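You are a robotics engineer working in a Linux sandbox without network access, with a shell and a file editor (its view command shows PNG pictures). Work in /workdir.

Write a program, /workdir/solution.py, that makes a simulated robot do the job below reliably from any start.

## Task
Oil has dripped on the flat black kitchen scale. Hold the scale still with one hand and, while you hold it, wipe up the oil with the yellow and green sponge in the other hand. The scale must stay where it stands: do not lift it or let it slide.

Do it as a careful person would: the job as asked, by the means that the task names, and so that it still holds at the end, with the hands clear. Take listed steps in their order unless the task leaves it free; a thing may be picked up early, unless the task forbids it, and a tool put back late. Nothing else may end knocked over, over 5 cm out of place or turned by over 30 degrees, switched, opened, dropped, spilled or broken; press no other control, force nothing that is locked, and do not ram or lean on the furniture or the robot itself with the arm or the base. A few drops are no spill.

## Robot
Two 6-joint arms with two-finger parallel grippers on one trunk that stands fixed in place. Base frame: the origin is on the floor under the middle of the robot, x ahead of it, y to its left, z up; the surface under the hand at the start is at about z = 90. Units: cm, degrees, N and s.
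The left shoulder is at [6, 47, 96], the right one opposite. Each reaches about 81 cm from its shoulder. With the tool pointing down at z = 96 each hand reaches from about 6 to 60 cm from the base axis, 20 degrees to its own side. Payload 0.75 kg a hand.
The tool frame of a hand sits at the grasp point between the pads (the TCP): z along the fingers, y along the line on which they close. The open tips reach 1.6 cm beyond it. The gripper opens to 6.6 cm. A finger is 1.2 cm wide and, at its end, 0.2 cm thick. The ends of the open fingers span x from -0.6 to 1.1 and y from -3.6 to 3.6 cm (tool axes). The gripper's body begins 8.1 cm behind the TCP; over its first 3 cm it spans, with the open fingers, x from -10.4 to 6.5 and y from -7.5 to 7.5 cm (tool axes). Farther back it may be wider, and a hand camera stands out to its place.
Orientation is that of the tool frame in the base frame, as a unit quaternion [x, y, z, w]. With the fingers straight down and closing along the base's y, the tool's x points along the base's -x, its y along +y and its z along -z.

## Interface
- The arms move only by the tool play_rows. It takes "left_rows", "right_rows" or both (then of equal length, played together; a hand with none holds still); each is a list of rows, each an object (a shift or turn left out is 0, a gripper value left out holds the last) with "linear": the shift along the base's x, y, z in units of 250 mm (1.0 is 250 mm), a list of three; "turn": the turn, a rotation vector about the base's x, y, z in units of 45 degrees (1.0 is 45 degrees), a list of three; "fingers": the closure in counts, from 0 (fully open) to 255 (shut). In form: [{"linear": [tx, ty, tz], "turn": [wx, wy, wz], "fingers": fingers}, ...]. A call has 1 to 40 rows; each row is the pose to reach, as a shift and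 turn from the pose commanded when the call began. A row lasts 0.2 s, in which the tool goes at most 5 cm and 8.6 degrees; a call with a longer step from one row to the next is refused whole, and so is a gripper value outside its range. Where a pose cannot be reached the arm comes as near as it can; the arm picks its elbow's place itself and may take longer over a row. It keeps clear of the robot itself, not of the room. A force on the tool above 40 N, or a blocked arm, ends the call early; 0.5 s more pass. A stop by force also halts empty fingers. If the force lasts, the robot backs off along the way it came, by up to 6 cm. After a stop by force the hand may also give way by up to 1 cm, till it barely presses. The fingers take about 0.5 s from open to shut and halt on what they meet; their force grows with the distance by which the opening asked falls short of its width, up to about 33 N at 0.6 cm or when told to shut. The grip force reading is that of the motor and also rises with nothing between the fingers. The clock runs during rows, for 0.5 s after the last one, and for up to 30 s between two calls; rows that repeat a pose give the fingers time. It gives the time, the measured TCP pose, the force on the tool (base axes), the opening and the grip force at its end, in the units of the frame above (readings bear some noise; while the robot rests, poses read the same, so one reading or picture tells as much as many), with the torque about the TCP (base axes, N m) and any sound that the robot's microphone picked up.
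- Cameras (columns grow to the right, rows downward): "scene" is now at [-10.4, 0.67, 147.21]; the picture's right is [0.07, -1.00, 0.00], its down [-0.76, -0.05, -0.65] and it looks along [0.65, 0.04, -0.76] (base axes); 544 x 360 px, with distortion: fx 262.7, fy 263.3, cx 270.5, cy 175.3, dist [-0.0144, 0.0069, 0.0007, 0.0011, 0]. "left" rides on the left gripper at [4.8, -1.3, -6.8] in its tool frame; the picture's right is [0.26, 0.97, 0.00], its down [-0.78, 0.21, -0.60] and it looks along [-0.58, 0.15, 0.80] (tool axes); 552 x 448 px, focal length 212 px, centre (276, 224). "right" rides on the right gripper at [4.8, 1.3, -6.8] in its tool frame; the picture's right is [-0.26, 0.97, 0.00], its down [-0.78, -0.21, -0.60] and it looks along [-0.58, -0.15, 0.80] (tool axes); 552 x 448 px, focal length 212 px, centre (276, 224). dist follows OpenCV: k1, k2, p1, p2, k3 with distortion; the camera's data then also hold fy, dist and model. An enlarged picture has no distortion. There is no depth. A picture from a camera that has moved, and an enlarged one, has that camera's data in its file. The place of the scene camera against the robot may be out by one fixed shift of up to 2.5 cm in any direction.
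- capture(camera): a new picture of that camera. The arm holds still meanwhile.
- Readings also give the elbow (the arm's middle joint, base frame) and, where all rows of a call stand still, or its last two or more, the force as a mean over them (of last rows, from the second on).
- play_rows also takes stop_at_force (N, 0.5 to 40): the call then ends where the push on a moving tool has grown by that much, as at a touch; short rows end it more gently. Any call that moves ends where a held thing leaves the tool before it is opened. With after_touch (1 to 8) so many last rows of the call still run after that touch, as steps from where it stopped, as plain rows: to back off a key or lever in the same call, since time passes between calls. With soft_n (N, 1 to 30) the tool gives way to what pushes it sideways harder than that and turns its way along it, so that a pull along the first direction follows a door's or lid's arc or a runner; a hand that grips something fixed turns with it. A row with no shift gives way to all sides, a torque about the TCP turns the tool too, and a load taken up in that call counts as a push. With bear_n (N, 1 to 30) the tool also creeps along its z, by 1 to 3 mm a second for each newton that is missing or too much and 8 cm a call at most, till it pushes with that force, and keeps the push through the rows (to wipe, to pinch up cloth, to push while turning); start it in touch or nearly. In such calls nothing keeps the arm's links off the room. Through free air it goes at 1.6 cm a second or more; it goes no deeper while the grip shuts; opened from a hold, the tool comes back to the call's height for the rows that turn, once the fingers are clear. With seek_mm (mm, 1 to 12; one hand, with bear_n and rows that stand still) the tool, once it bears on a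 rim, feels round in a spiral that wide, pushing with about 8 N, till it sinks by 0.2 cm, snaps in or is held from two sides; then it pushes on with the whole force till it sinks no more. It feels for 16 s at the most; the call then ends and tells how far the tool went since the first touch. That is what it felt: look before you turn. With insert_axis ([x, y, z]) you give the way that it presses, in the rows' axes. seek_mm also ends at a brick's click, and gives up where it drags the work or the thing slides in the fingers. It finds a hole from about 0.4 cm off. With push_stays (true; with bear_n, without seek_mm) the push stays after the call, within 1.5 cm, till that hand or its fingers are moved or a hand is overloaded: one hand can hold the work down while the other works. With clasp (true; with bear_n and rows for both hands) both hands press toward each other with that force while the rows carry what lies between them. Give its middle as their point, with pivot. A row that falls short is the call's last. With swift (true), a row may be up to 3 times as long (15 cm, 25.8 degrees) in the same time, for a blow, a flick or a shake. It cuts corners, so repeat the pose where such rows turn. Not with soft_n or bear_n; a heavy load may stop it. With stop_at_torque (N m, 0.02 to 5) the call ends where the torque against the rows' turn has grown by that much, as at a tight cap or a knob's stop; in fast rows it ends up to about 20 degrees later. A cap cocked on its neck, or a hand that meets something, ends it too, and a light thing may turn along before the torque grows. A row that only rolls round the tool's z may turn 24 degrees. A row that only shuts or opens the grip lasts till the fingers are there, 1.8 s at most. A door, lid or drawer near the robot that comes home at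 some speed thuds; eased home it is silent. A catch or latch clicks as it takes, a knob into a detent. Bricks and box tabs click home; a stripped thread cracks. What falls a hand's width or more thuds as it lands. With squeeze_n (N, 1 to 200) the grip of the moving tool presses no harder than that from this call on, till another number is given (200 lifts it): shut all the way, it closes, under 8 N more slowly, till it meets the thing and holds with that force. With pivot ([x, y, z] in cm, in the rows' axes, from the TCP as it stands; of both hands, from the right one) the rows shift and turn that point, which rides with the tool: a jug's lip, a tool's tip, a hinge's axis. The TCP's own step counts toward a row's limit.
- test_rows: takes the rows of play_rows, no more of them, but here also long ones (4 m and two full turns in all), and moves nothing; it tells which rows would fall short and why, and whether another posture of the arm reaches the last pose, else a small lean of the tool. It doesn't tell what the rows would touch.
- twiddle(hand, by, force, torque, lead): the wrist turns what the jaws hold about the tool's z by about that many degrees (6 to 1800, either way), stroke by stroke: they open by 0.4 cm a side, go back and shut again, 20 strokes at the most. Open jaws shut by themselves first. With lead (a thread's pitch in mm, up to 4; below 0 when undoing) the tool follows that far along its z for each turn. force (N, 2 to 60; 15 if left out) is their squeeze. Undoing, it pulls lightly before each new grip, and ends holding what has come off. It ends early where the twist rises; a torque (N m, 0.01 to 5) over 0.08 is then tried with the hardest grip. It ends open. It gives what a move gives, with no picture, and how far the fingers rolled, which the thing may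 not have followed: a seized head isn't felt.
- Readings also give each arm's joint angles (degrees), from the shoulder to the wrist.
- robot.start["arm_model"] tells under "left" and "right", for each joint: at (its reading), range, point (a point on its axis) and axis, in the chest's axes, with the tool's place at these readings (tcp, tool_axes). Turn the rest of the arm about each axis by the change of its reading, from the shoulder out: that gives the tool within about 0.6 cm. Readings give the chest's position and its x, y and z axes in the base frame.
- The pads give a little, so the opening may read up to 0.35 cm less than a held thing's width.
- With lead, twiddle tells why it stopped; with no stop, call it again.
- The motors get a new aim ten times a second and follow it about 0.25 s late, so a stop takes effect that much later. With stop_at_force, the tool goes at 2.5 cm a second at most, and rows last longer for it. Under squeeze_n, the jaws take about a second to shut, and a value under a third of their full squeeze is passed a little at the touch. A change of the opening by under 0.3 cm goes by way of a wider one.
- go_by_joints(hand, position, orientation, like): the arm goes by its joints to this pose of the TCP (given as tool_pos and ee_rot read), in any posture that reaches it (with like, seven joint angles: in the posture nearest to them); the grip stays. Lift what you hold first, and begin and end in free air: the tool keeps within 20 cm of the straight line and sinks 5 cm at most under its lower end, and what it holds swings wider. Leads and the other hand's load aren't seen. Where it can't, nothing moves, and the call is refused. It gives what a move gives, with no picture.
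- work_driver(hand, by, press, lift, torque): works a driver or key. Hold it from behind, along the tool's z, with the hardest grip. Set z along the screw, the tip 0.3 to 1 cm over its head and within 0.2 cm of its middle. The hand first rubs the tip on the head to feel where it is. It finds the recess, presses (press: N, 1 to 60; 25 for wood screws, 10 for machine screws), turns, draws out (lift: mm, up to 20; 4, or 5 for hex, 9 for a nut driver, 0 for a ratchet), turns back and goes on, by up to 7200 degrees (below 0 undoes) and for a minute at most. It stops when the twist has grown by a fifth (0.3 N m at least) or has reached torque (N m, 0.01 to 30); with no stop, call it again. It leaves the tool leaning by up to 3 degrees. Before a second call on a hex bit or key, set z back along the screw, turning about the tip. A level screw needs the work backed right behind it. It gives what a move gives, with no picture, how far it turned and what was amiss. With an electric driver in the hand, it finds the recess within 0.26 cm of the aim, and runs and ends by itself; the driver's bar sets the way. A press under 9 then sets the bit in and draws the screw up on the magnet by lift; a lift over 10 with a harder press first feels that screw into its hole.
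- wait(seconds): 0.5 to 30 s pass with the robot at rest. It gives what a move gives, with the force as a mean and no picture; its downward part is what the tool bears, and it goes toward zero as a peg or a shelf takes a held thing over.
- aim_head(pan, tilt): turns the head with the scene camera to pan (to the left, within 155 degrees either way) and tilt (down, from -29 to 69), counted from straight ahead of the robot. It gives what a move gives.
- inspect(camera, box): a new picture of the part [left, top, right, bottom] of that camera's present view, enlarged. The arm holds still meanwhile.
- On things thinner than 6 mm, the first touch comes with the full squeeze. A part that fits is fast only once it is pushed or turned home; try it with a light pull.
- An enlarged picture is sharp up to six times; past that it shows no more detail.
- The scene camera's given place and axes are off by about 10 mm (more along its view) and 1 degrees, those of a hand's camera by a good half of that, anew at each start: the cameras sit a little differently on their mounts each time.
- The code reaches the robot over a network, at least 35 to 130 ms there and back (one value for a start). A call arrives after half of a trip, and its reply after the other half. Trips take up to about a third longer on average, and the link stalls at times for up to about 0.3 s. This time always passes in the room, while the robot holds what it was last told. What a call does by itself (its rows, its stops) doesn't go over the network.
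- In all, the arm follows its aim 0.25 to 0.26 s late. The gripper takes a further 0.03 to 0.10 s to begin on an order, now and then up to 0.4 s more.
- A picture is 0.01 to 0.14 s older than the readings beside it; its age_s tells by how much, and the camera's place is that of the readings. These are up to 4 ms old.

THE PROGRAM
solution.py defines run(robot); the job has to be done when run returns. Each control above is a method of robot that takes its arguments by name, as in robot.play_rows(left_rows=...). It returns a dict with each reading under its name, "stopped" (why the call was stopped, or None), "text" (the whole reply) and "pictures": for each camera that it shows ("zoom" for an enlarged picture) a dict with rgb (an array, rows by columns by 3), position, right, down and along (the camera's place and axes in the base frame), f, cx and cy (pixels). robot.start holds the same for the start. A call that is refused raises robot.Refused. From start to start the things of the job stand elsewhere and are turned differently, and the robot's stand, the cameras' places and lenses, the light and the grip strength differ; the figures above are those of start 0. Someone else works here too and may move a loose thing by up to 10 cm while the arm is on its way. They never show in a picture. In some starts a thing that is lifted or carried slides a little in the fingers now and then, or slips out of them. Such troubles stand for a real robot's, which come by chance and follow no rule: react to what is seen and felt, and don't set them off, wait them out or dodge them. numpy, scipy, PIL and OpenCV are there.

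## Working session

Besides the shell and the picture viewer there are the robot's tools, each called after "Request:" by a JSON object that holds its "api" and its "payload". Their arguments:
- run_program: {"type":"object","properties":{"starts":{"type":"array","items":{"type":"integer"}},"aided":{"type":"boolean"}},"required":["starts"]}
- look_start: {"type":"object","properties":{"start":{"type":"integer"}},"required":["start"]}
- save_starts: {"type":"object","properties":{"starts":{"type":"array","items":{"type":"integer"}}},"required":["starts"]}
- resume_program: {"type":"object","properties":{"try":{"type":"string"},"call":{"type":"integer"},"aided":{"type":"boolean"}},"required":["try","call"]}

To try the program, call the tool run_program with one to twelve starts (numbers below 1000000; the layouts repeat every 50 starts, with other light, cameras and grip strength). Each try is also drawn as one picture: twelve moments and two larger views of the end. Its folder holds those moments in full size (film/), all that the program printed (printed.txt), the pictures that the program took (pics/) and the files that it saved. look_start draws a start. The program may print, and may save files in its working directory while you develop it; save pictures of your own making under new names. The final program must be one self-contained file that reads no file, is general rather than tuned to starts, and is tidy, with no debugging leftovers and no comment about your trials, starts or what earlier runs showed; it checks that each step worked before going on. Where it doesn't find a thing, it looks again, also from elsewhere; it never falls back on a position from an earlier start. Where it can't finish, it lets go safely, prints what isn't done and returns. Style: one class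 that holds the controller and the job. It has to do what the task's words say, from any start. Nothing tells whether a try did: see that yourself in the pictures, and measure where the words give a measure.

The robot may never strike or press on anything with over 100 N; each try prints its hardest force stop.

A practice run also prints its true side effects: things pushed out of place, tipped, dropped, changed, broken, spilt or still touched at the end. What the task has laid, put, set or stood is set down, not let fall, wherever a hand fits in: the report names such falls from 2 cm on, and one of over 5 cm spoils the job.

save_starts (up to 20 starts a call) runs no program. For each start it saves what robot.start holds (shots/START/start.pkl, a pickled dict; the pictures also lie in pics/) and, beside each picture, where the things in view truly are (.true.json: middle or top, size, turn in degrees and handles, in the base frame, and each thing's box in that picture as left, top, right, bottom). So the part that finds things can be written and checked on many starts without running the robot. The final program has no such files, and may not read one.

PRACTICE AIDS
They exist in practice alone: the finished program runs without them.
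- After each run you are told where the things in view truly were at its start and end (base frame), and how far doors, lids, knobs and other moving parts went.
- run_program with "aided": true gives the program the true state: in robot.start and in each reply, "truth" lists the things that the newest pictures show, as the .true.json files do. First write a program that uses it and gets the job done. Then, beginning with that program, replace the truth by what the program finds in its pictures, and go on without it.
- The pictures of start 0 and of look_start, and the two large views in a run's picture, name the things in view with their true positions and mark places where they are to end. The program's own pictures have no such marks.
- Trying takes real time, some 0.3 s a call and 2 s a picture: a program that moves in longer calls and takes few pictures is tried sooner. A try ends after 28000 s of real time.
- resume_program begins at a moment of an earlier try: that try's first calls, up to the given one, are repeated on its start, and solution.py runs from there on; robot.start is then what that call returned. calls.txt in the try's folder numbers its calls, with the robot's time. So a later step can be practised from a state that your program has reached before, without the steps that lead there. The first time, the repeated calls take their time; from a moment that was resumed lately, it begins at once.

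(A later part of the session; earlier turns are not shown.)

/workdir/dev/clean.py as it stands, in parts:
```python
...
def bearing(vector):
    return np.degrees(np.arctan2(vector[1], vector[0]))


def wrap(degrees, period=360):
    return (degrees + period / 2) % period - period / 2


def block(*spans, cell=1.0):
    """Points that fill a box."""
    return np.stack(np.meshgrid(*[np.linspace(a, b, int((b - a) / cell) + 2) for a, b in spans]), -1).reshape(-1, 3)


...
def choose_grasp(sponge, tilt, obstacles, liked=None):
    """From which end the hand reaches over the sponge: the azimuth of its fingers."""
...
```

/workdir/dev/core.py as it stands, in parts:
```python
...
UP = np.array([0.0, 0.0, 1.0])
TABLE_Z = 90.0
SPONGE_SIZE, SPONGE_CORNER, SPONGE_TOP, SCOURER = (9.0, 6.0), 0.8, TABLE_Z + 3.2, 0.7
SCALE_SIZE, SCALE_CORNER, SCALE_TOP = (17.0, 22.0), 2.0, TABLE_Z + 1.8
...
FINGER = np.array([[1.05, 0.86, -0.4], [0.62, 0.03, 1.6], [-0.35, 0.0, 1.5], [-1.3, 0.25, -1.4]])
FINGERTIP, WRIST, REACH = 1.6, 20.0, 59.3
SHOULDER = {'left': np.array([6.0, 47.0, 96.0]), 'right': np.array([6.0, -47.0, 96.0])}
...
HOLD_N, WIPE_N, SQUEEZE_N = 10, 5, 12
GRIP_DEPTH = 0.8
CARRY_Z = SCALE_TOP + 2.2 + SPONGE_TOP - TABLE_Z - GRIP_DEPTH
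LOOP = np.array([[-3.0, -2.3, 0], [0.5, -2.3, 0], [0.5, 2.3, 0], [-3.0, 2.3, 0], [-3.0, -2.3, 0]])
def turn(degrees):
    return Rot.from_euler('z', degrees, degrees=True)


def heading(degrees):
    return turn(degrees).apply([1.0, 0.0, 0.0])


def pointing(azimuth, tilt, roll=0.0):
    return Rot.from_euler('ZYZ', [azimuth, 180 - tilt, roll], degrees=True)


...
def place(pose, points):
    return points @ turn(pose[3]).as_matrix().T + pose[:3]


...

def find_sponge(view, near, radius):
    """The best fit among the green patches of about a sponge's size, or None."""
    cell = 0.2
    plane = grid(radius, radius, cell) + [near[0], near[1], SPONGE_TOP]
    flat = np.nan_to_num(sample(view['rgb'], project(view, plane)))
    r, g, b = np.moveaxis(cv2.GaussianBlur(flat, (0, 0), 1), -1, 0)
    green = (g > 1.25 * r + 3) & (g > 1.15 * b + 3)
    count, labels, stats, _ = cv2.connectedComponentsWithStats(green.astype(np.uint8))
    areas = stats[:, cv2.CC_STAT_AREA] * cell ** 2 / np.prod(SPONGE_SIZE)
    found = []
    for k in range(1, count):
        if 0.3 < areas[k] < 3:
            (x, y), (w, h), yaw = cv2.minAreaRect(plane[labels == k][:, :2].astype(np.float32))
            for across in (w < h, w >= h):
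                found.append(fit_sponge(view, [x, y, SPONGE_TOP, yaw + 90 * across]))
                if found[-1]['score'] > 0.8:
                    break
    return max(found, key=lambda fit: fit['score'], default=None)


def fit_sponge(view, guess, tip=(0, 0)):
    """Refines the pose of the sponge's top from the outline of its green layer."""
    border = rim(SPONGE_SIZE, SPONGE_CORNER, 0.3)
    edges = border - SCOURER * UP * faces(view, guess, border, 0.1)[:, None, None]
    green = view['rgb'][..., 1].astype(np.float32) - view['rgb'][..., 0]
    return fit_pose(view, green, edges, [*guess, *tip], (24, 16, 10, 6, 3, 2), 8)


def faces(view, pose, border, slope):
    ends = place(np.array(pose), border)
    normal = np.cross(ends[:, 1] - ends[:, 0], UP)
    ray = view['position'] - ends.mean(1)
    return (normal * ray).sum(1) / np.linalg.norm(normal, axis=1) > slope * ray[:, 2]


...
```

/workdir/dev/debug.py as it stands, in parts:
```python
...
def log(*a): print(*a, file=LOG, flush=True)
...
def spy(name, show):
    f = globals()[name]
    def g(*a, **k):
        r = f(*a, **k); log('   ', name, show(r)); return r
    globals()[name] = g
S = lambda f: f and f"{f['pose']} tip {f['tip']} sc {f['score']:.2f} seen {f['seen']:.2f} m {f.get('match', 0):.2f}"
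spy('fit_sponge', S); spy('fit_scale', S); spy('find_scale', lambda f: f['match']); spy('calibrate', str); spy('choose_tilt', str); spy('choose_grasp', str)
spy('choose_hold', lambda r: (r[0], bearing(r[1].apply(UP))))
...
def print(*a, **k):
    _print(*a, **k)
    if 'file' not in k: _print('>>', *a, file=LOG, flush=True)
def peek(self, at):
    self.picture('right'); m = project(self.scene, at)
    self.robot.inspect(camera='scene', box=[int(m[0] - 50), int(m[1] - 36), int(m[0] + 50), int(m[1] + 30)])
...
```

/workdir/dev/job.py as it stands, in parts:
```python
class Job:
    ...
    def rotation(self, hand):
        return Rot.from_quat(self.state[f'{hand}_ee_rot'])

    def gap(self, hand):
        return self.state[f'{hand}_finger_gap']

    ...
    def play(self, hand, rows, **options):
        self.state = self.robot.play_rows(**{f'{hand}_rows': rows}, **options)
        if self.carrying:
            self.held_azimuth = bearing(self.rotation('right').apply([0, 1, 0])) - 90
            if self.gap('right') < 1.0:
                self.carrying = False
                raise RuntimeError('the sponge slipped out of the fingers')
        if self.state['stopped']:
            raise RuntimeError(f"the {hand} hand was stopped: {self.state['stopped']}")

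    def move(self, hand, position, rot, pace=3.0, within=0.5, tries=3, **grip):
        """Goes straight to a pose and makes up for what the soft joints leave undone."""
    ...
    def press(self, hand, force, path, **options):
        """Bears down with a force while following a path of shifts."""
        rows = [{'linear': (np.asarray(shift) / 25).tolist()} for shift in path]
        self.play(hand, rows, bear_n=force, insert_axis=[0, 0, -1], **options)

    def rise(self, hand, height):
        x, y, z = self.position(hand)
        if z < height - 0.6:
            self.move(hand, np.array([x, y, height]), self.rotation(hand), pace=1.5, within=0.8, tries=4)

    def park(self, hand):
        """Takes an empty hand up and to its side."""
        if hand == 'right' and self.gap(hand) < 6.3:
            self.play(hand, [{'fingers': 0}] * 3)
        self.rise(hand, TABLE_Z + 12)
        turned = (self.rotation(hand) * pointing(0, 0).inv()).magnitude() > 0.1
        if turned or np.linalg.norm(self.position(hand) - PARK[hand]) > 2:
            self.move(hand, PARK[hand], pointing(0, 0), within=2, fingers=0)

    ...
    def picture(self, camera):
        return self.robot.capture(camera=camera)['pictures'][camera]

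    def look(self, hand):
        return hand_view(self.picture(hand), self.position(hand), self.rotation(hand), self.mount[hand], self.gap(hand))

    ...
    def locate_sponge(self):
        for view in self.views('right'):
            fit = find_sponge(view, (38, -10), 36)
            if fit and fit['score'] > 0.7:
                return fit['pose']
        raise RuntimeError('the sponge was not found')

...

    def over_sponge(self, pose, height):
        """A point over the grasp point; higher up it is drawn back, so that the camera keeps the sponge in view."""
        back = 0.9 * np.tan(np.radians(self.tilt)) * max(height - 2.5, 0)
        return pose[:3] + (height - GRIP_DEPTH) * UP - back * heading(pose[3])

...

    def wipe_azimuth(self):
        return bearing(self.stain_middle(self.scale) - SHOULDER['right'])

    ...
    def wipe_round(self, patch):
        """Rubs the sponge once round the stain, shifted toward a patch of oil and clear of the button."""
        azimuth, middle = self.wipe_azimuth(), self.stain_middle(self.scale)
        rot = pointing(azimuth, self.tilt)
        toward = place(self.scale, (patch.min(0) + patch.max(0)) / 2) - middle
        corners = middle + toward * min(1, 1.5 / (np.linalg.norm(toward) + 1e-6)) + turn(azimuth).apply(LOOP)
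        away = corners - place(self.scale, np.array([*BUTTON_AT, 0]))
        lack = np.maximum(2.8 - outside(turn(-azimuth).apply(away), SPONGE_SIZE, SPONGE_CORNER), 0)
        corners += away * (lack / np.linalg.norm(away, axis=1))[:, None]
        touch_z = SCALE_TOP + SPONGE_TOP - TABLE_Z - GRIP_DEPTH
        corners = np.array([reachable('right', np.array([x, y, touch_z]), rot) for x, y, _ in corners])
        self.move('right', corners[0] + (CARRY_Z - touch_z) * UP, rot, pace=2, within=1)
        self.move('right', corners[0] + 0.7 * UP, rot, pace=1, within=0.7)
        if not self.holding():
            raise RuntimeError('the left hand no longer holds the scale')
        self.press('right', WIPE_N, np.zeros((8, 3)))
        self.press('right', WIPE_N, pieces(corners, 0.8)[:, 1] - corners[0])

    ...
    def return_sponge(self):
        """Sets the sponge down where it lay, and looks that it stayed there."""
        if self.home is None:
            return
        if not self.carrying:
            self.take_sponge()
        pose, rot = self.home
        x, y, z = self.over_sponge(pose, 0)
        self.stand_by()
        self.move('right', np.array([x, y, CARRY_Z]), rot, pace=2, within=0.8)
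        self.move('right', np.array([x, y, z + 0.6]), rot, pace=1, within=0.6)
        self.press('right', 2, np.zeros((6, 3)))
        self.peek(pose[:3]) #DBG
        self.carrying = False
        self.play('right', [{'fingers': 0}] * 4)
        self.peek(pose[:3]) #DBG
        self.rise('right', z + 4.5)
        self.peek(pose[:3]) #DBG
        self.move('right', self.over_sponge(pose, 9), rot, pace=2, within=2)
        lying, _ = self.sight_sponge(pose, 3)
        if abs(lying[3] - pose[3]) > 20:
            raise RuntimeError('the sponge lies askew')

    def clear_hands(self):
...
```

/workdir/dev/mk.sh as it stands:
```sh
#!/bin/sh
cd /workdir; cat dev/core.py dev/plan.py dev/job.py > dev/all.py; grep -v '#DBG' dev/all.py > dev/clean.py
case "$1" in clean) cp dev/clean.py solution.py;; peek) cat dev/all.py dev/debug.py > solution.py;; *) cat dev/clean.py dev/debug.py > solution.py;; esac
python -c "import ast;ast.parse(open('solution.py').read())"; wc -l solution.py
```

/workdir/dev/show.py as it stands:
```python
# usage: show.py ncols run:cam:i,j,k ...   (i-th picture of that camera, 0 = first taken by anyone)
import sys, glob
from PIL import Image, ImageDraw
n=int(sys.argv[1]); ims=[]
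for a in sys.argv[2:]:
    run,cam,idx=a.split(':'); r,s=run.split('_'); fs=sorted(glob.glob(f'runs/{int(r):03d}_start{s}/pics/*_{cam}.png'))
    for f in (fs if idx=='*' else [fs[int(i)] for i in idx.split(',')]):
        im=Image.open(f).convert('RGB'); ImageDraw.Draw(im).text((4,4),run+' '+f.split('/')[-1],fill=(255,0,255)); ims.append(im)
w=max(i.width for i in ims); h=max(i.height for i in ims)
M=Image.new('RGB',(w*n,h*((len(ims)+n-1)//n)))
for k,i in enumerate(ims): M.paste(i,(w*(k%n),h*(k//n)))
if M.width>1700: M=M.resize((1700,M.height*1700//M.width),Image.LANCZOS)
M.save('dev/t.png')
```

View /workdir/dev/t.png

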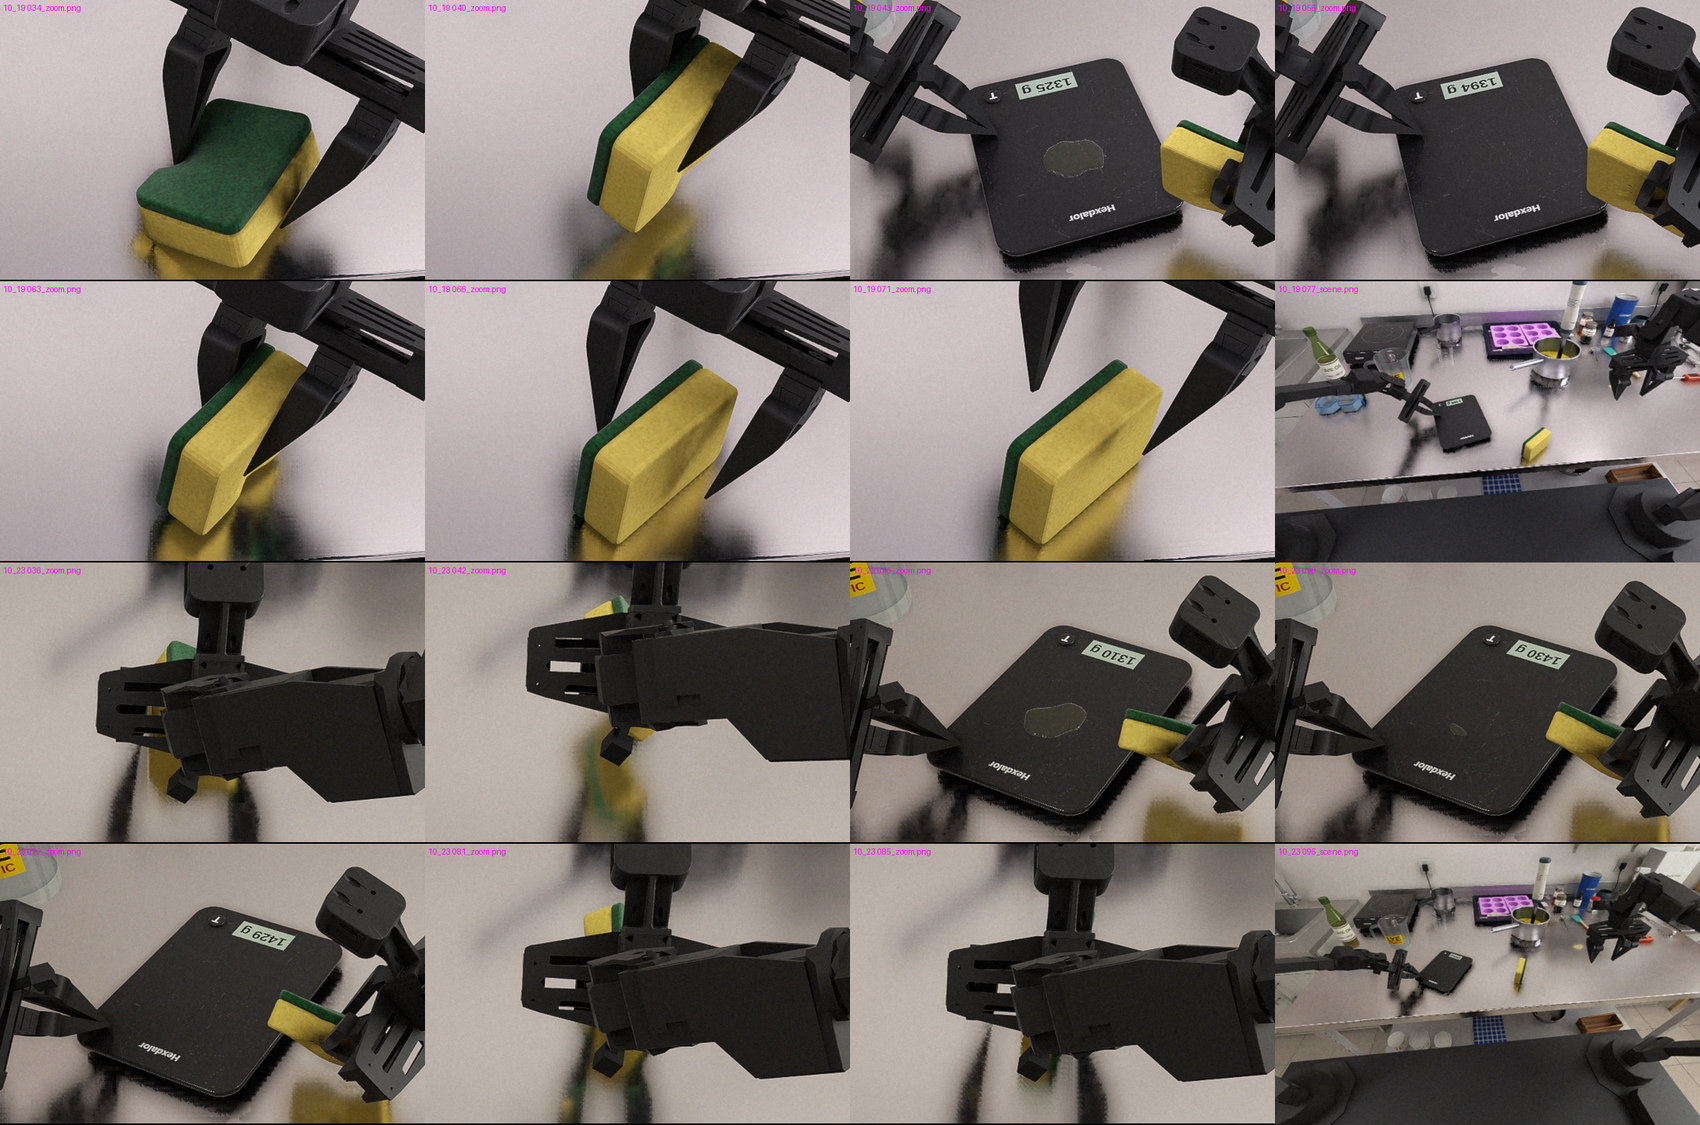

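```bash
cd /workdir; python dev/show.py 3 10_19:right:5,6,7 10_23:right:6,7,8 10_0:right:4,5,6; grep -v "^    true" runs/010_start0/log.txt | grep -v "capture\|inspect" | cut -c1-150 | sed -n '22,36p'
```

```text
    fit_sponge [ 47.8   -8.65  94.32 101.24] tip [ 0. -0.] sc 1.00 seen 1.00 m 0.00
    choose_grasp 101.23631378005102
17 24.5 move<take_sponge r [ 49.1  -16.51 103.3 ] st 53.6 F [-19.1, -7.0, -4.1] gap 6.6 0.0 H  
    fit_sponge [ 46.96  -8.49  94.   101.35] tip [0.37 1.52] sc 1.00 seen 1.00 m 0.00
19 26.4 move<take_sponge r [ 47.62 -11.32  99.43] st 52.2 F [0.9, 0.2, 5.7] gap 6.6 0.0 H  
    fit_sponge [ 46.93  -8.26  93.71 101.44] tip [0.31 1.6 ] sc 0.98 seen 1.00 m 0.00
21 28.3 move<take_sponge r [47.02 -8.77 95.96] st 52.1 F [2.0, -0.9, 5.9] gap 6.6 0.0 H  
    fit_sponge [ 46.96  -8.12  93.51 101.58] tip [0.21 1.5 ] sc 0.98 seen 1.00 m 0.00
23 30.3 move<take_sponge r [46.96 -8.08 92.74] st 51.5 F [2.5, 0.5, 5.7] gap 6.6 0.0 H  
26 34.3 take_sponge r [46.89 -7.92 92.69] st 51.5 F [1.0, -1.7, 4.5] gap 4.09 7.3 H  
27 35.6 move<rise<take_sponge r [46.7  -8.06 93.81] st 52.2 F [3.6, 1.6, -6.3] gap 3.6 7.3 H  
28 36.9 move<rise<take_sponge r [47.08 -7.8  96.34] st 52.6 F [2.7, 0.8, -7.7] gap 3.29 8.2 H  
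31 40.8 move<stand_by r [35.85 -3.63 97.22] st 42.2 F [8.6, 12.8, -2.3] gap 3.56 7.4 H  
    fit_scale [ 44.75   9.38  91.8  270.27] tip [ 0. -0.] sc 0.93 seen 1.00 m 0.00
    find_oil [(19.72, array([0.06, 2.2 ]), array([5.9, 4.8]))]
```

View /workdir/dev/t.png

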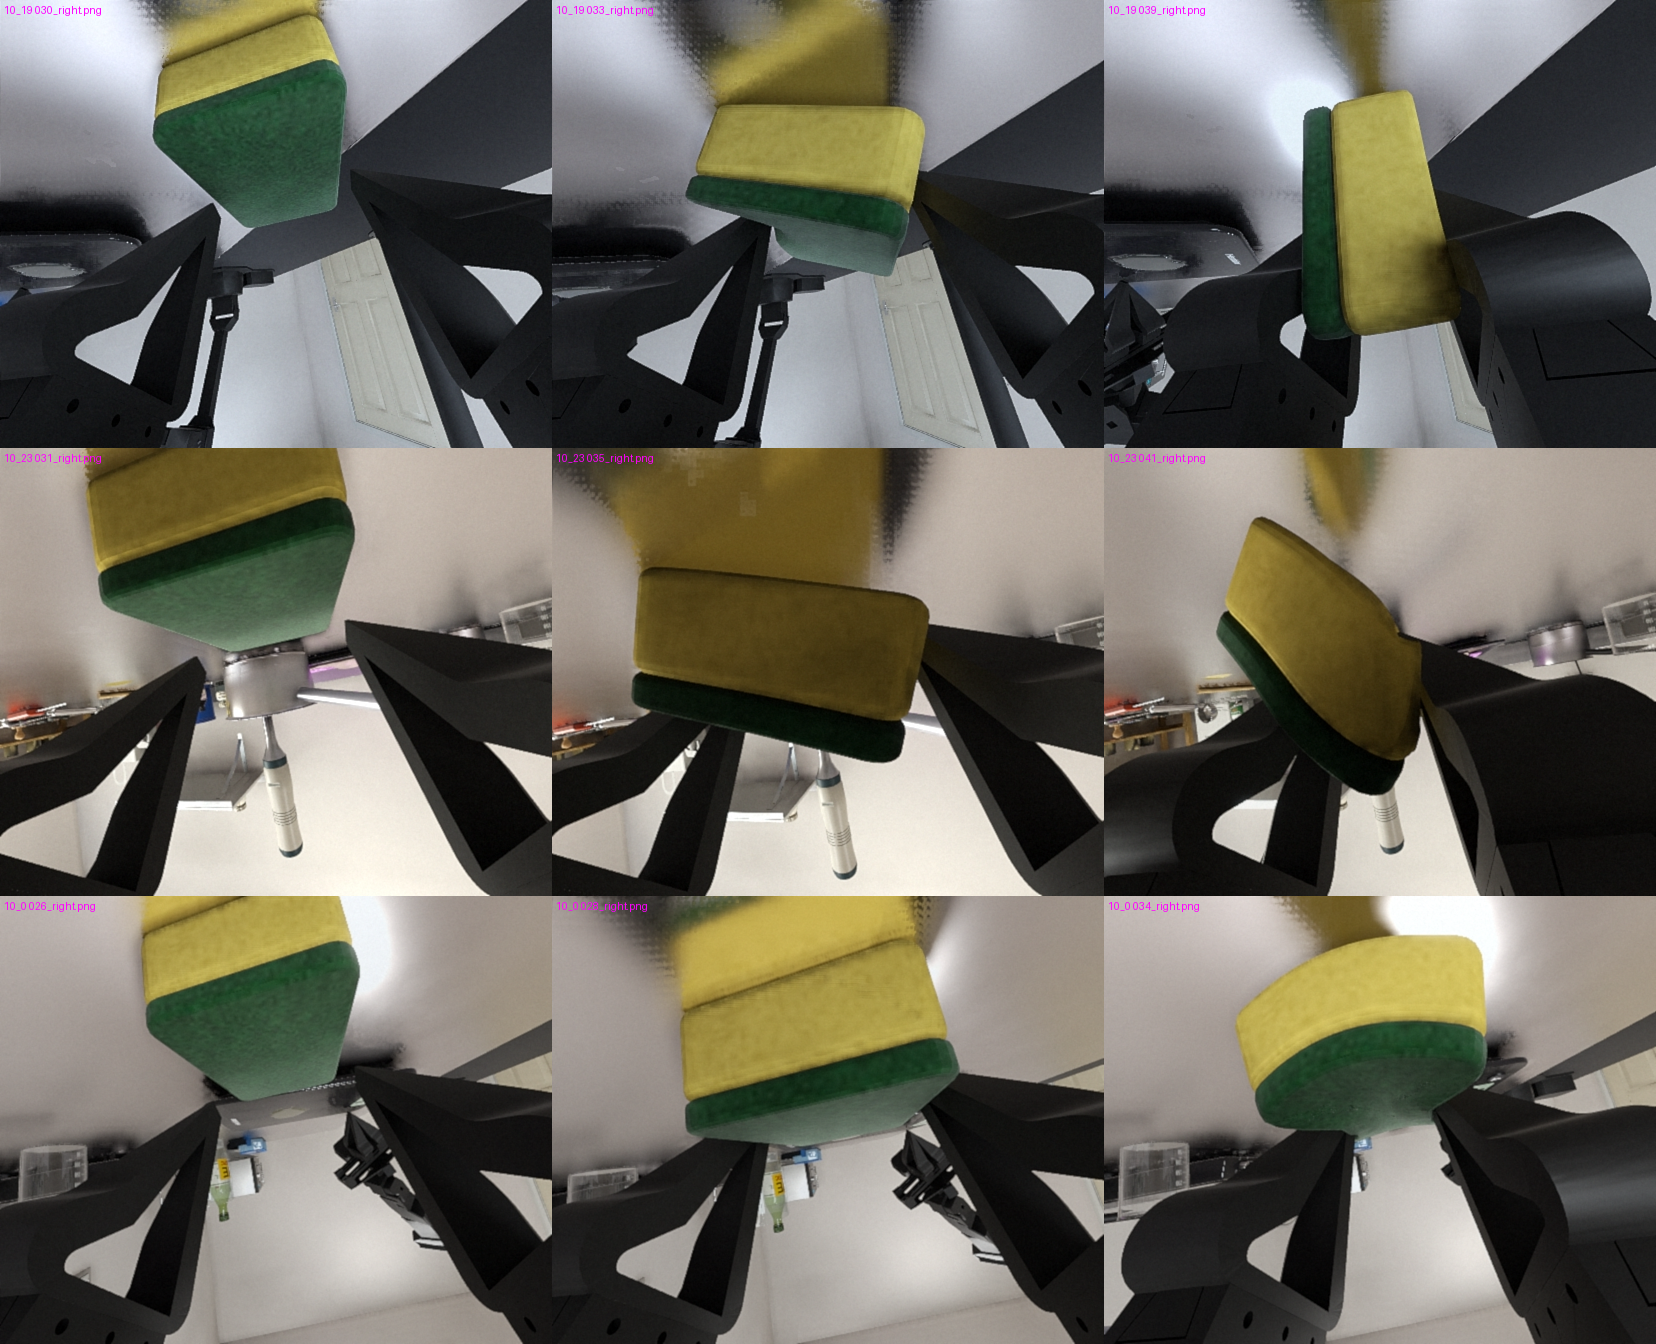

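```bash
cd /workdir; python - <<'E'
s=open('dev/core.py').read()
s=s.replace('''    r, g, b = np.moveaxis(cv2.GaussianBlur(flat, (0, 0), 1), -1, 0)
    green = (g > 1.25 * r + 3) & (g > 1.15 * b + 3)
    count, labels, stats, _ = cv2.connectedComponentsWithStats(green.astype(np.uint8))
''','''    count, labels, stats, _ = cv2.connectedComponentsWithStats(green_and_yellow(flat)[0])
''')
s=s.replace('''def find_sponge(''','''def green_and_yellow(rgb):
    r, g, b = np.moveaxis(cv2.GaussianBlur(rgb, (0, 0), 1), -1, 0)
    return np.uint8((g > 1.25 * r + 3) & (g > 1.15 * b + 3)), np.uint8((r > 0.9 * g) & (g > 1.5 * b + 5))


def find_sponge(''')
s=s.replace('''def faces(''','''def sponge_roll(picture, azimuth):
    """Roll of a sponge between the fingers, from the seam between its layers; None if no seam is seen."""
    green, yellow = (cv2.dilate(mask, np.ones((9, 9), np.uint8)) for mask in green_and_yellow(picture['rgb']))
    count, labels, stats, _ = cv2.connectedComponentsWithStats(green & yellow)
    if count < 2 or stats[1:, cv2.CC_STAT_AREA].max() < 400:
        return None
    rows, cols = np.nonzero(labels == 1 + stats[1:, cv2.CC_STAT_AREA].argmax())
    rays = (picture['along'] * picture['f'] + np.outer(cols - picture['cx'], picture['right'])
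            + np.outer(rows - picture['cy'], picture['down']))
    rays = turn(-azimuth).apply(rays)
    across = rays[:, 1:] / np.maximum(rays[:, :1], 1)
    return wrap(bearing(np.linalg.svd(across - across.mean(0), full_matrices=False)[2][0]), 180)


def faces(''')
s=s.replace("GRIP_DEPTH = 0.8\nCARRY_Z = SCALE_TOP + 2.2 + SPONGE_TOP - TABLE_Z - GRIP_DEPTH","GRIP_DEPTH, GRIP_ROLL = 2.3, 16\nWIPE_Z = SCALE_TOP + 2.5\nCARRY_Z = WIPE_Z + 2.1")
open('dev/core.py','w').write(s)

j=open('dev/job.py').read()
a=j.index("    def over_sponge"); b=j.index("    def wipe_azimuth")
j=j[:a]+'''    def beside(self, sponge, height, aside, roll):
        """The hand pose that has its leading fingertip so high above the sponge's top and so far outside its flank.

        The leading finger is the one nearer the shoulder, and the roll lowers it. Higher up the hand stands back,
        so that the camera keeps the sponge in view.
        """
        middle, azimuth = sponge['pose'][:3], sponge['pose'][3]
        ahead, left = heading(azimuth), heading(azimuth + 90)
        side = sponge.get('side') or (1 if (SHOULDER['right'] - middle) @ left > 0 else -1)
        rot = Rot.from_rotvec(-side * roll * ahead, degrees=True) * pointing(azimuth, self.tilt)
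        back = 0.9 * np.tan(np.radians(self.tilt)) * max(height - 1, 0)
        fingertip = middle + side * (SPONGE_SIZE[1] / 2 + aside) * left + height * UP - back * ahead
        return (fingertip - rot.apply([FINGER[1, 0], side * OPENING / 2, FINGERTIP]),
                Rot.from_rotvec([*-sponge['tip'], 0], degrees=True) * rot)

    def sight_sponge(self, expected, close):
        """The sponge as the right camera sees it."""
        view, pose = self.look('right'), expected['pose']
        fit = fit_sponge(view, pose, expected['tip']) if close else find_sponge(view, pose, 14)
        if not fit or fit['score'] < 0.6 or np.linalg.norm(fit['pose'][:2] - pose[:2]) > (2 if close else 5):
            raise RuntimeError('the sponge does not lie where it was expected')
        yaw = pose[3] + wrap(fit['pose'][3] - pose[3], 180)
        return {**expected, 'pose': np.array([*fit['pose'][:3], yaw]), 'tip': fit['tip']}

    def sponge_level(self, limit):
        roll = sponge_roll(self.picture('right'), self.azimuth())
        return roll is not None and abs(roll) < limit

    def take_sponge(self):
        """Pinches the sponge across its middle and lifts it a little.

        The fingers open barely wider than the sponge, so one goes down beside it first and nudges it along,
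        which leaves all the room to the other.
        """
        self.park('right')
        pose = self.locate_sponge()
        scale = place(self.scale, block(*[(-side / 2, side / 2) for side in SCALE_SIZE], (0, 0)))
        obstacles = cKDTree(np.concatenate([scale, self.left_body]))
        pose[2:] = SPONGE_TOP, choose_grasp(pose, self.tilt, obstacles, self.held_azimuth)
        side = 1 if (SHOULDER['right'] - pose[:3]) @ heading(pose[3] + 90) > 0 else -1
        sponge = {'pose': pose, 'tip': np.zeros(2), 'side': side}
        self.move('right', *self.beside(sponge, 9, 0.9, GRIP_ROLL), within=1.5)
        sponge = self.sight_sponge(sponge, close=False)
        for height in (4, 1.2, 1.2, 1.2):
            self.move('right', *self.beside(sponge, height, 0.9, GRIP_ROLL), pace=1.2, within=0.4, tries=2)
            sponge = self.sight_sponge(sponge, close=True)
            position, rot = self.beside(sponge, 1.2, 0.9, GRIP_ROLL)
            askew = np.degrees((rot * self.rotation('right').inv()).magnitude())
            if np.linalg.norm(position - self.position('right')) < 0.7 and askew < 3:
                break
        self.move('right', *self.beside(sponge, -1.2, 0.9, GRIP_ROLL), pace=0.8, within=0.4)
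        self.move('right', *self.beside(sponge, -1.2, -0.4, GRIP_ROLL), pace=0.5, within=0.3, tries=2)
        self.peek(pose[:3]) #DBG
        self.move('right', *self.beside(sponge, -1.3, -0.9, 0), pace=0.25, tries=1)
        self.move('right', *self.beside(sponge, -GRIP_DEPTH, -0.8, 0), pace=0.5, within=0.4, tries=2)
        self.peek(pose[:3]) #DBG
        if not self.sponge_level(10):
            raise RuntimeError('the sponge does not lie flat between the fingers')
        self.play('right', [{'fingers': 255}] * 3, squeeze_n=SQUEEZE_N)
        if not 1.5 < self.gap('right') < 5.5:
            raise RuntimeError('the fingers did not get hold of the sponge')
        self.carrying = True
        self.home = self.home or sponge
        self.rise('right', CARRY_Z)
        self.sponge_level(10) #DBG
        self.peek(pose[:3]) #DBG

'''+j[b:]
j=j.replace("side = sponge.get('side') or (1 if (SHOULDER['right'] - middle) @ left > 0 else -1)","side = sponge['side']")
j=j.replace("self.held_azimuth = bearing(self.rotation('right').apply([0, 1, 0])) - 90","self.held_azimuth = self.azimuth()")
j=j.replace("    def gap(self, hand):","""    def azimuth(self):
        \"\"\"Which way the right fingers lean.\"\"\"
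        return bearing(self.rotation('right').apply([0, 1, 0])) - 90

    def gap(self, hand):""")
j=j.replace("        touch_z = SCALE_TOP + SPONGE_TOP - TABLE_Z - GRIP_DEPTH\n","").replace("touch_z","WIPE_Z")
j=j.replace("""        pose, rot = self.home
        x, y, z = self.over_sponge(pose, 0)
""","""        (x, y, z), rot = self.beside(self.home, -GRIP_DEPTH, (OPENING - SPONGE_SIZE[1]) / 2, 0)
        pose = self.home['pose'] #DBG
""")
j=j.replace("""        self.move('right', self.over_sponge(pose, 9), rot, pace=2, within=2)
        lying, _ = self.sight_sponge(pose, 3)
        if abs(lying[3] - pose[3]) > 20:
            raise RuntimeError('the sponge lies askew')
""","""        self.move('right', *self.beside(self.home, 7, 0, 0), pace=2, within=2)
        offset = self.sight_sponge(self.home, close=False)['pose'] - self.home['pose']
        if np.linalg.norm(offset[:2]) > 3.5 or abs(offset[3]) > 20:
            raise RuntimeError('the sponge does not lie as it lay')
""")
j=j.replace("self.gap(hand) < 6.3","self.gap(hand) < OPENING - 0.3")
j=j.replace("""        self.press('right', 2, np.zeros((6, 3)))
""","""        self.press('right', 2, np.zeros((6, 3)))
        self.sponge_level(10) #DBG
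""")
open('dev/job.py','w').write(j)
s=open('dev/core.py').read().replace("FINGERTIP, WRIST, REACH = 1.6, 20.0, 59.3","FINGERTIP, OPENING, WRIST, REACH = 1.6, 6.6, 20.0, 59.3")
open('dev/core.py','w').write(s)
d=open('dev/debug.py').read().replace("spy('calibrate', str);","spy('calibrate', str); spy('sponge_roll', str);")
open('dev/debug.py','w').write(d)
E
cat > dev/evroll.py <<'E'
import sys,glob,json
exec(open('dev/clean.py').read())
from PIL import Image
def load(f):
    v={k:(np.array(x) if isinstance(x,list) else x) for k,x in json.load(open(f[:-4]+'.json')).items()}
    v['rgb']=np.array(Image.open(f).convert('RGB')); return v
if __name__=='__main__':
  for f in sys.argv[1:]:
    v=load(f); y=0.97*v['right']-0.21*v['down']-0.15*v['along']
    print(f, sponge_roll(v,bearing(y)-90))
E
dev/mk.sh peek; python dev/evroll.py runs/010_start19/pics/0{30,33,39}_right.png runs/010_start23/pics/0{31,35,41}_right.png runs/010_start0/pics/0{26,28,34}_right.png runs/008_start3/pics/0{17,21,25,51}_right.png
```

```text
724 solution.py
runs/010_start19/pics/030_right.png 1.5795002652086794
runs/010_start19/pics/033_right.png 23.786286231406493
runs/010_start19/pics/039_right.png -87.64396150367105
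runs/010_start23/pics/031_right.png 3.31123945619197
runs/010_start23/pics/035_right.png 23.746401516920486
runs/010_start23/pics/041_right.png 57.572428912322636
runs/010_start0/pics/026_right.png -1.0368986690334054
runs/010_start0/pics/028_right.png -1.572963004118833
runs/010_start0/pics/034_right.png -0.47156087348975007
runs/008_start3/pics/017_right.png 5.190662753346743
runs/008_start3/pics/021_right.png 10.097944382769526
runs/008_start3/pics/025_right.png 15.367873681402187
runs/008_start3/pics/051_right.png 10.242580625962887
```

Request:
{"api": "run_program", "payload": {"starts": [19,23,5,13,29,33], "aided": true}}

```text
start 19: the program ran to its end; ended at 90 s after 74 calls; force stops 0; side effects: none; picture: runs/011_start19/film.png
truly, at the start (base frame, cm): sponge middle [27.7, -19.4, 91.6]; kitchen scale middle [41.9, 4.0, 90.9], turned 104.0 degrees; kitchen scale tare button middle [48.9, 11.4, 91.9], slid to -0.0 (shut 0.0, open 0.2); cordless stick blender middle [67.5, -38.5, 108.5], turned -90.0 degrees; jug of lye solution middle [64.0, 30.0, 97.2], turned 110.0 degrees
truly, at the end (base frame, cm): sponge middle [27.6, -19.7, 91.6]; kitchen scale middle [41.9, 3.9, 90.9], turned 104.0 degrees; kitchen scale tare button middle [49.0, 11.3, 91.9], slid to -0.0 (shut 0.0, open 0.2); splash goggles middle [56.6, 49.1, 91.9], turned -87.0 degrees; jug of lye solution middle [64.0, 30.0, 97.2], turned 110.0 degrees; cordless stick blender middle [67.5, -38.5, 108.5], turned -90.0 degrees; saucepan of soap batter middle [68.5, -31.5, 96.3], turned -90.0 degrees
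truly, parts that move: kitchen scale tare button slides from 0 (shut) to 2 (open) mm: -0 at the start, -0 to -0 on the way, -0 at the end
Done: wiping up the oil.
Done: putting the sponge back.
Done: taking the hands away.

start 23: the program ran to its end; ended at 134 s after 121 calls; force stops 0; side effects: none; picture: runs/011_start23/film.png
truly, at the start (base frame, cm): sponge middle [42.4, -19.8, 91.6]; kitchen scale middle [49.1, 10.5, 90.9], turned 60.0 degrees; kitchen scale tare button middle [59.3, 11.0, 91.9], slid to -0.0 (shut 0.0, open 0.2); probe thermometer middle [63.0, -87.1, 90.9], turned -90.0 degrees
truly, at the end (base frame, cm): sponge middle [42.4, -20.1, 91.6]; kitchen scale middle [49.2, 10.5, 90.9], turned 60.0 degrees; splash goggles middle [61.6, 54.1, 91.9], turned -87.0 degrees; kitchen scale tare button middle [59.4, 10.9, 91.9], slid to -0.0 (shut 0.0, open 0.2); jug of lye solution middle [69.0, 35.0, 97.2], turned 110.0 degrees; cordless stick blender middle [72.5, -33.5, 108.5], turned -90.0 degrees
truly, parts that move: kitchen scale tare button slides from 0 (shut) to 2 (open) mm: -0 at the start, -0 to -0 on the way, -0 at the end
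Done: wiping up the oil.
Setback: the sponge does not lie where it was expected.
Done: putting the sponge back.
Done: taking the hands away.

start 5: the program ran to its end; ended at 92 s after 76 calls; force stops 0; side effects: none; picture: runs/011_start5/film.png
truly, at the start (base frame, cm): sponge middle [44.9, -11.5, 91.6]; kitchen scale middle [41.3, 9.6, 90.9], turned -107.0 degrees; kitchen scale tare button middle [31.5, 6.9, 91.9], slid to -0.0 (shut 0.0, open 0.2); jug of lye solution middle [64.0, 35.0, 97.2], turned 110.0 degrees
truly, at the end (base frame, cm): sponge middle [44.7, -11.9, 91.6]; kitchen scale middle [41.4, 9.5, 90.9], turned -108.0 degrees; kitchen scale tare button middle [31.5, 6.9, 91.9], slid to -0.0 (shut 0.0, open 0.2); splash goggles middle [56.6, 54.1, 91.9], turned -87.0 degrees; jug of lye solution middle [64.0, 35.0, 97.2], turned 110.0 degrees; cordless stick blender middle [67.5, -33.5, 108.5], turned -90.0 degrees
truly, parts that move: kitchen scale tare button slides from 0 (shut) to 2 (open) mm: -0 at the start, -0 to -0 on the way, -0 at the end
Done: wiping up the oil.
Done: putting the sponge back.
Done: taking the hands away.

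start 13: the program ran to its end; ended at 99 s after 87 calls; force stops 0; side effects: sponge tipped; picture: runs/011_start13/film.png
truly, at the start (base frame, cm): sponge middle [46.7, -8.6, 91.6]; kitchen scale middle [43.9, 10.1, 90.9], turned 2.0 degrees; probe thermometer middle [58.0, -87.1, 90.9], turned -90.0 degrees; jug of lye solution middle [64.0, 35.0, 97.2], turned 110.0 degrees; spatula with a wooden handle middle [73.5, -68.5, 90.6], turned -178.0 degrees
truly, at the end (base frame, cm): sponge middle [46.6, -8.9, 93.3]; kitchen scale middle [44.0, 10.0, 90.9], turned 2.0 degrees; splash goggles middle [56.6, 54.1, 91.9], turned -87.0 degrees; jug of lye solution middle [64.0, 35.0, 97.2], turned 110.0 degrees; cordless stick blender middle [67.5, -33.5, 108.5], turned -90.0 degrees; kitchen scale tare button middle [49.8, 1.6, 91.9], slid to -0.0 (shut 0.0, open 0.2); saucepan of soap batter middle [68.5, -26.5, 96.3], turned -90.0 degrees
truly, parts that move: kitchen scale tare button slides from 0 (shut) to 2 (open) mm: -0 at the start, -0 to -0 on the way, -0 at the end
Setback: the sponge does not lie flat between the fingers.
Setback: the sponge was not found.
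Setback: the sponge was not found.
Setback: the sponge was not found.
Setback: the sponge was not found.
Setback: the sponge was not found.
Not done: wiping up the oil.
Done: putting the sponge back.
Done: taking the hands away.

start 29: the program ran to its end; ended at 149 s after 127 calls; force stops 0; side effects: none; picture: runs/011_start29/film.png
truly, at the start (base frame, cm): sponge middle [27.2, -22.3, 91.6]; kitchen scale middle [41.6, -0.4, 90.9], turned -51.0 degrees; kitchen scale tare button middle [38.5, -10.1, 91.9], slid to -0.0 (shut 0.0, open 0.2); cordless stick blender middle [67.5, -43.5, 108.5], turned -90.0 degrees; saucepan of soap batter middle [68.5, -36.5, 96.3], turned -90.0 degrees; jug of lye solution middle [64.0, 25.0, 97.2], turned 110.0 degrees
truly, at the end (base frame, cm): sponge middle [26.5, -21.7, 91.6]; kitchen scale middle [41.6, -0.4, 90.9], turned -51.0 degrees; splash goggles middle [56.6, 44.1, 91.9], turned -87.0 degrees; kitchen scale tare button middle [38.4, -10.1, 91.9], slid to -0.0 (shut 0.0, open 0.2); jug of lye solution middle [64.0, 25.0, 97.2], turned 110.0 degrees; cordless stick blender middle [67.5, -43.5, 108.5], turned -90.0 degrees; lid middle [68.0, 49.0, 113.3], turned -70.0 degrees; bottle of olive oil middle [68.0, 49.0, 101.9], turned -70.0 degrees; saucepan of soap batter middle [68.5, -36.5, 96.3], turned -90.0 degrees
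truly, parts that move: kitchen scale tare button slides from 0 (shut) to 2 (open) mm: -0 at the start, -0 to -0 on the way, -0 at the end; induction plate heat dial turns from 210 (shut) to 0 (open) degrees: 210 at the start, 210 to 210 on the way, 210 at the end
Done: wiping up the oil.
Setback: the sponge does not lie where it was expected.
Done: putting the sponge back.
Done: taking the hands away.

start 33: the program ran to its end; ended at 92 s after 77 calls; force stops 0; side effects: none; picture: runs/011_start33/film.png
truly, at the start (base frame, cm): sponge middle [39.0, -16.7, 91.6]; kitchen scale middle [49.1, 5.8, 90.9], turned 3.0 degrees; kitchen scale tare button middle [55.0, -2.6, 91.9], slid to -0.0 (shut 0.0, open 0.2)
truly, at the end (base frame, cm): sponge middle [38.8, -16.3, 91.6]; kitchen scale middle [49.2, 5.7, 90.9], turned 2.0 degrees; splash goggles middle [61.6, 49.1, 91.9], turned -87.0 degrees; jug of lye solution middle [69.0, 30.0, 97.2], turned 110.0 degrees; cordless stick blender middle [72.5, -38.5, 108.5], turned -90.0 degrees
truly, parts that move: kitchen scale tare button slides from 0 (shut) to 2 (open) mm: -0 at the start, -0 to -0 on the way, -0 at the end
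Done: wiping up the oil.
Done: putting the sponge back.
Done: taking the hands away.
```

```bash
cd /workdir; cat > dev/lg.sh <<'E'
#!/bin/sh
# lg.sh run start pattern
grep -v "^    true" /workdir/runs/$(printf %03d $1)_start$2/log.txt | grep -v "^[0-9]* \(capture\|inspect\|aim_head\)" | sed -e 's/np.float64//g; s/array//g; s/ m 0.00//; s/  */ /g' | cut -c1-${W:-150}
E
chmod +x dev/lg.sh; dev/lg.sh 11 13 | sed -n '19,45p'; for s in 19 23 5 29 33; do echo == $s; dev/lg.sh 11 $s | grep "sponge_roll\|find_oil\|>>\|^[0-9. ]*take_sponge" | cut -c1-110; done; python dev/show.py 3 11_13:right:4,5,6,7 11_13:zoom:1,2
```

```text
 choose_tilt 47
 fit_sponge [ 47. -11. 95.16 51.28] tip [-0. 0.] sc 1.00 seen 1.00
 choose_grasp 51.275391373334806
17 23.5 move<take_sponge r [ 40.66 -17.13 105.08] st 37.6 F [0.1, 1.5, 8.0] gap 6.6 0.0 H 
 fit_sponge [45.98 -9.13 94.99 52.96] tip [-1.24 -0.61] sc 1.00 seen 1.00
19 25.9 move<take_sponge r [ 42.71 -11.57 100.69] st 40.4 F [-9.9, -9.6, -0.5] gap 6.6 0.0 H 
20 26.9 move<take_sponge r [ 42.85 -11.24 101.14] st 40.6 F [-9.3, -8.2, -2.1] gap 6.6 0.0 H 
 fit_sponge [46.19 -8.92 94.65 52.48] tip [-1.38 -0.41] sc 1.00 seen 1.00
22 28.6 move<take_sponge r [44.66 -9.06 98.34] st 41.8 F [-8.6, -11.9, 0.8] gap 6.6 0.0 H 
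 fit_sponge [46.26 -8.86 94.39 52.29] tip [-1.6 -0.08] sc 0.99 seen 1.00
24 30.4 move<take_sponge r [45.22 -8.46 96.15] st 41.7 F [1.3, 2.7, 6.8] gap 6.6 0.1 H 
25 31.4 move<take_sponge r [44.89 -8.79 95.35] st 41.1 F [2.2, 3.8, 5.2] gap 6.6 0.1 H 
26 32.8 move<take_sponge r [45.45 -9.6 95.13] st 41.1 F [-9.0, -9.2, 1.2] gap 6.6 0.1 H 
27 34.0 move<take_sponge r [45.97 -9.65 95.59] st 41.3 F [-6.9, -6.9, 3.3] gap 6.6 0.0 H 
30 36.3 move<take_sponge r [46.83 -9.99 94.97] st 42.2 F [-12.6, -7.9, 1.4] gap 6.6 0.0 H 
31 37.7 move<take_sponge r [46.96 -9.88 94.33] st 42.2 F [2.3, 0.3, 7.2] gap 6.6 0.1 H 
32 38.9 move<take_sponge r [ 46.81 -10.21 93.74] st 41.8 F [4.1, 1.9, 7.1] gap 6.6 0.1 H 
 sponge_roll 20.515598151191853
>> Setback: the sponge does not lie flat between the fingers.
36 41.3 move<rise<park r [ 46.66 -10.35 98.99] st 44.3 F [0.7, -0.3, -10.2] gap 6.6 0.0 H 
37 42.7 move<rise<park r [ 46.71 -10.02 101.86] st 44.8 F [1.2, 1.6, -7.0] gap 6.6 0.1 H 
38 46.2 move<park<take_sponge r [ 28.29 -39.77 111.97] st 42.7 F [2.3, 2.2, -7.9] gap 6.6 0.1 H 
39 47.2 move<park<take_sponge r [ 28.04 -40.12 110.46] st 41.4 F [11.0, 4.5, 9.5] gap 6.6 0.0 H 
46 53.8 move<views<locate_sponge r [ 27.83 -20.27 114.1 ] st 51.2 F [-7.7, -11.7, -12.8] gap 6.6 0.1 H 
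48 56.2 move<park<views r [ 28.19 -39.7 110.01] st 41.4 F [11.8, 5.3, 9.5] gap 6.6 0.0 H 
>> Setback: the sponge was not found.
55 63.1 move<views<locate_sponge r [ 27.83 -20.33 114. ] st 51.1 F [-7.6, -12.4, -12.8] gap 6.6 0.1 H 
== 19
 find_oil [(19.6, ([-0.16, 2.13]), ([5.5, 4.5]))]
 sponge_roll -1.0959581255735884
35 41.0 take_sponge r [ 28.86 -19.03 93.54] st 39.2 F [0.2, 1.1, 6.4] gap 3.75 7.8 H 
 sponge_roll -0.9504108487130907
 find_oil [(19.13, ([-0.12, 2.17]), ([5.4, 4.5]))]
 find_oil [(0.09, ([ 6.5, -2.9]), ([0.2, 0.2]))]
>> Done: wiping up the oil.
 sponge_roll -2.057041408980922
>> Done: putting the sponge back.
>> Done: taking the hands away.
== 23
 find_oil [(18.56, ([0.02, 2.14]), ([5.4, 4.9]))]
 sponge_roll 3.0890930717490335
35 39.5 take_sponge r [ 42.18 -19.65 92.45] st 38.9 F [0.1, -1.3, 3.7] gap 4.1 7.8 H 
 sponge_roll 5.58069562357835
 find_oil [(17.68, ([0.01, 2.14]), ([5.3, 4.9]))]
 find_oil []
>> Done: wiping up the oil.
 sponge_roll 5.710956642920394
>> Setback: the sponge does not lie where it was expected.
 sponge_roll 2.145814878382538
95 104.1 take_sponge<return_sponge r [ 33.46 -27.79 92.57] st 32.1 F [-4.1, -3.8, 1.9] gap 4.07 7.5 H 
 sponge_roll 6.012225456810228
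 sponge_roll 6.540502128377426
>> Done: putting the sponge back.
>> Done: taking the hands away.
== 5
 find_oil [(18.34, ([-0.18, 2.04]), ([5.1, 4.9]))]
 sponge_roll -1.7571922199964547
35 39.3 take_sponge r [ 45.05 -10.12 91.95] st 58.3 F [-9.4, -12.4, 0.0] gap 4.25 7.8 H 
 sponge_roll 3.233911693477637
 find_oil [(18.22, ([-0.23, 1.98]), ([5.1, 5. ])), (0.62, ([ 7.13, -4.44]), ([0.7, 1.5]))]
 find_oil [(0.88, ([ 7.21, -3.73]), ([0.6, 2.4]))]
>> Done: wiping up the oil.
 sponge_roll 8.030965808121707
>> Done: putting the sponge back.
>> Done: taking the hands away.
== 29
 find_oil [(18.18, ([0.04, 2.24]), ([5., 5.]))]
 sponge_roll 4.569877422753734
36 43.5 take_sponge r [ 27.47 -22.3 93.18] st 27.3 F [2.7, 0.1, 5.0] gap 3.62 8.0 H 
 sponge_roll 15.740187690965769
 find_oil [(17.87, ([0.01, 2.23]), ([5. , 5.1]))]
 find_oil []
>> Done: wiping up the oil.
 sponge_roll 14.78731265926774
>> Setback: the sponge does not lie where it was expected.
 sponge_roll -2.2615278165732207
100 116.3 take_sponge<return_sponge r [ 26.48 -21.22 93.32] st 28.6 F [-1.1, 0.6, 4.2] gap 3.55 8.0 H 
 sponge_roll 0.6044232930273381
 sponge_roll -5.225785226289986
>> Done: putting the sponge back.
>> Done: taking the hands away.
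== 33
 find_oil [(20.1, ([0.37, 2.25]), ([4.9, 5.7]))]
 sponge_roll 3.9512512729378955
36 42.2 take_sponge r [ 39.73 -18.15 92.94] st 34.9 F [-1.9, -0.6, 4.5] gap 4.1 8.0 H 
 sponge_roll 5.908392871090882
 find_oil [(20.17, ([0.35, 2.3 ]), ([5. , 5.7]))]
 find_oil []
>> Done: wiping up the oil.
 sponge_roll 4.683580938806671
>> Done: putting the sponge back.
>> Done: taking the hands away.
```

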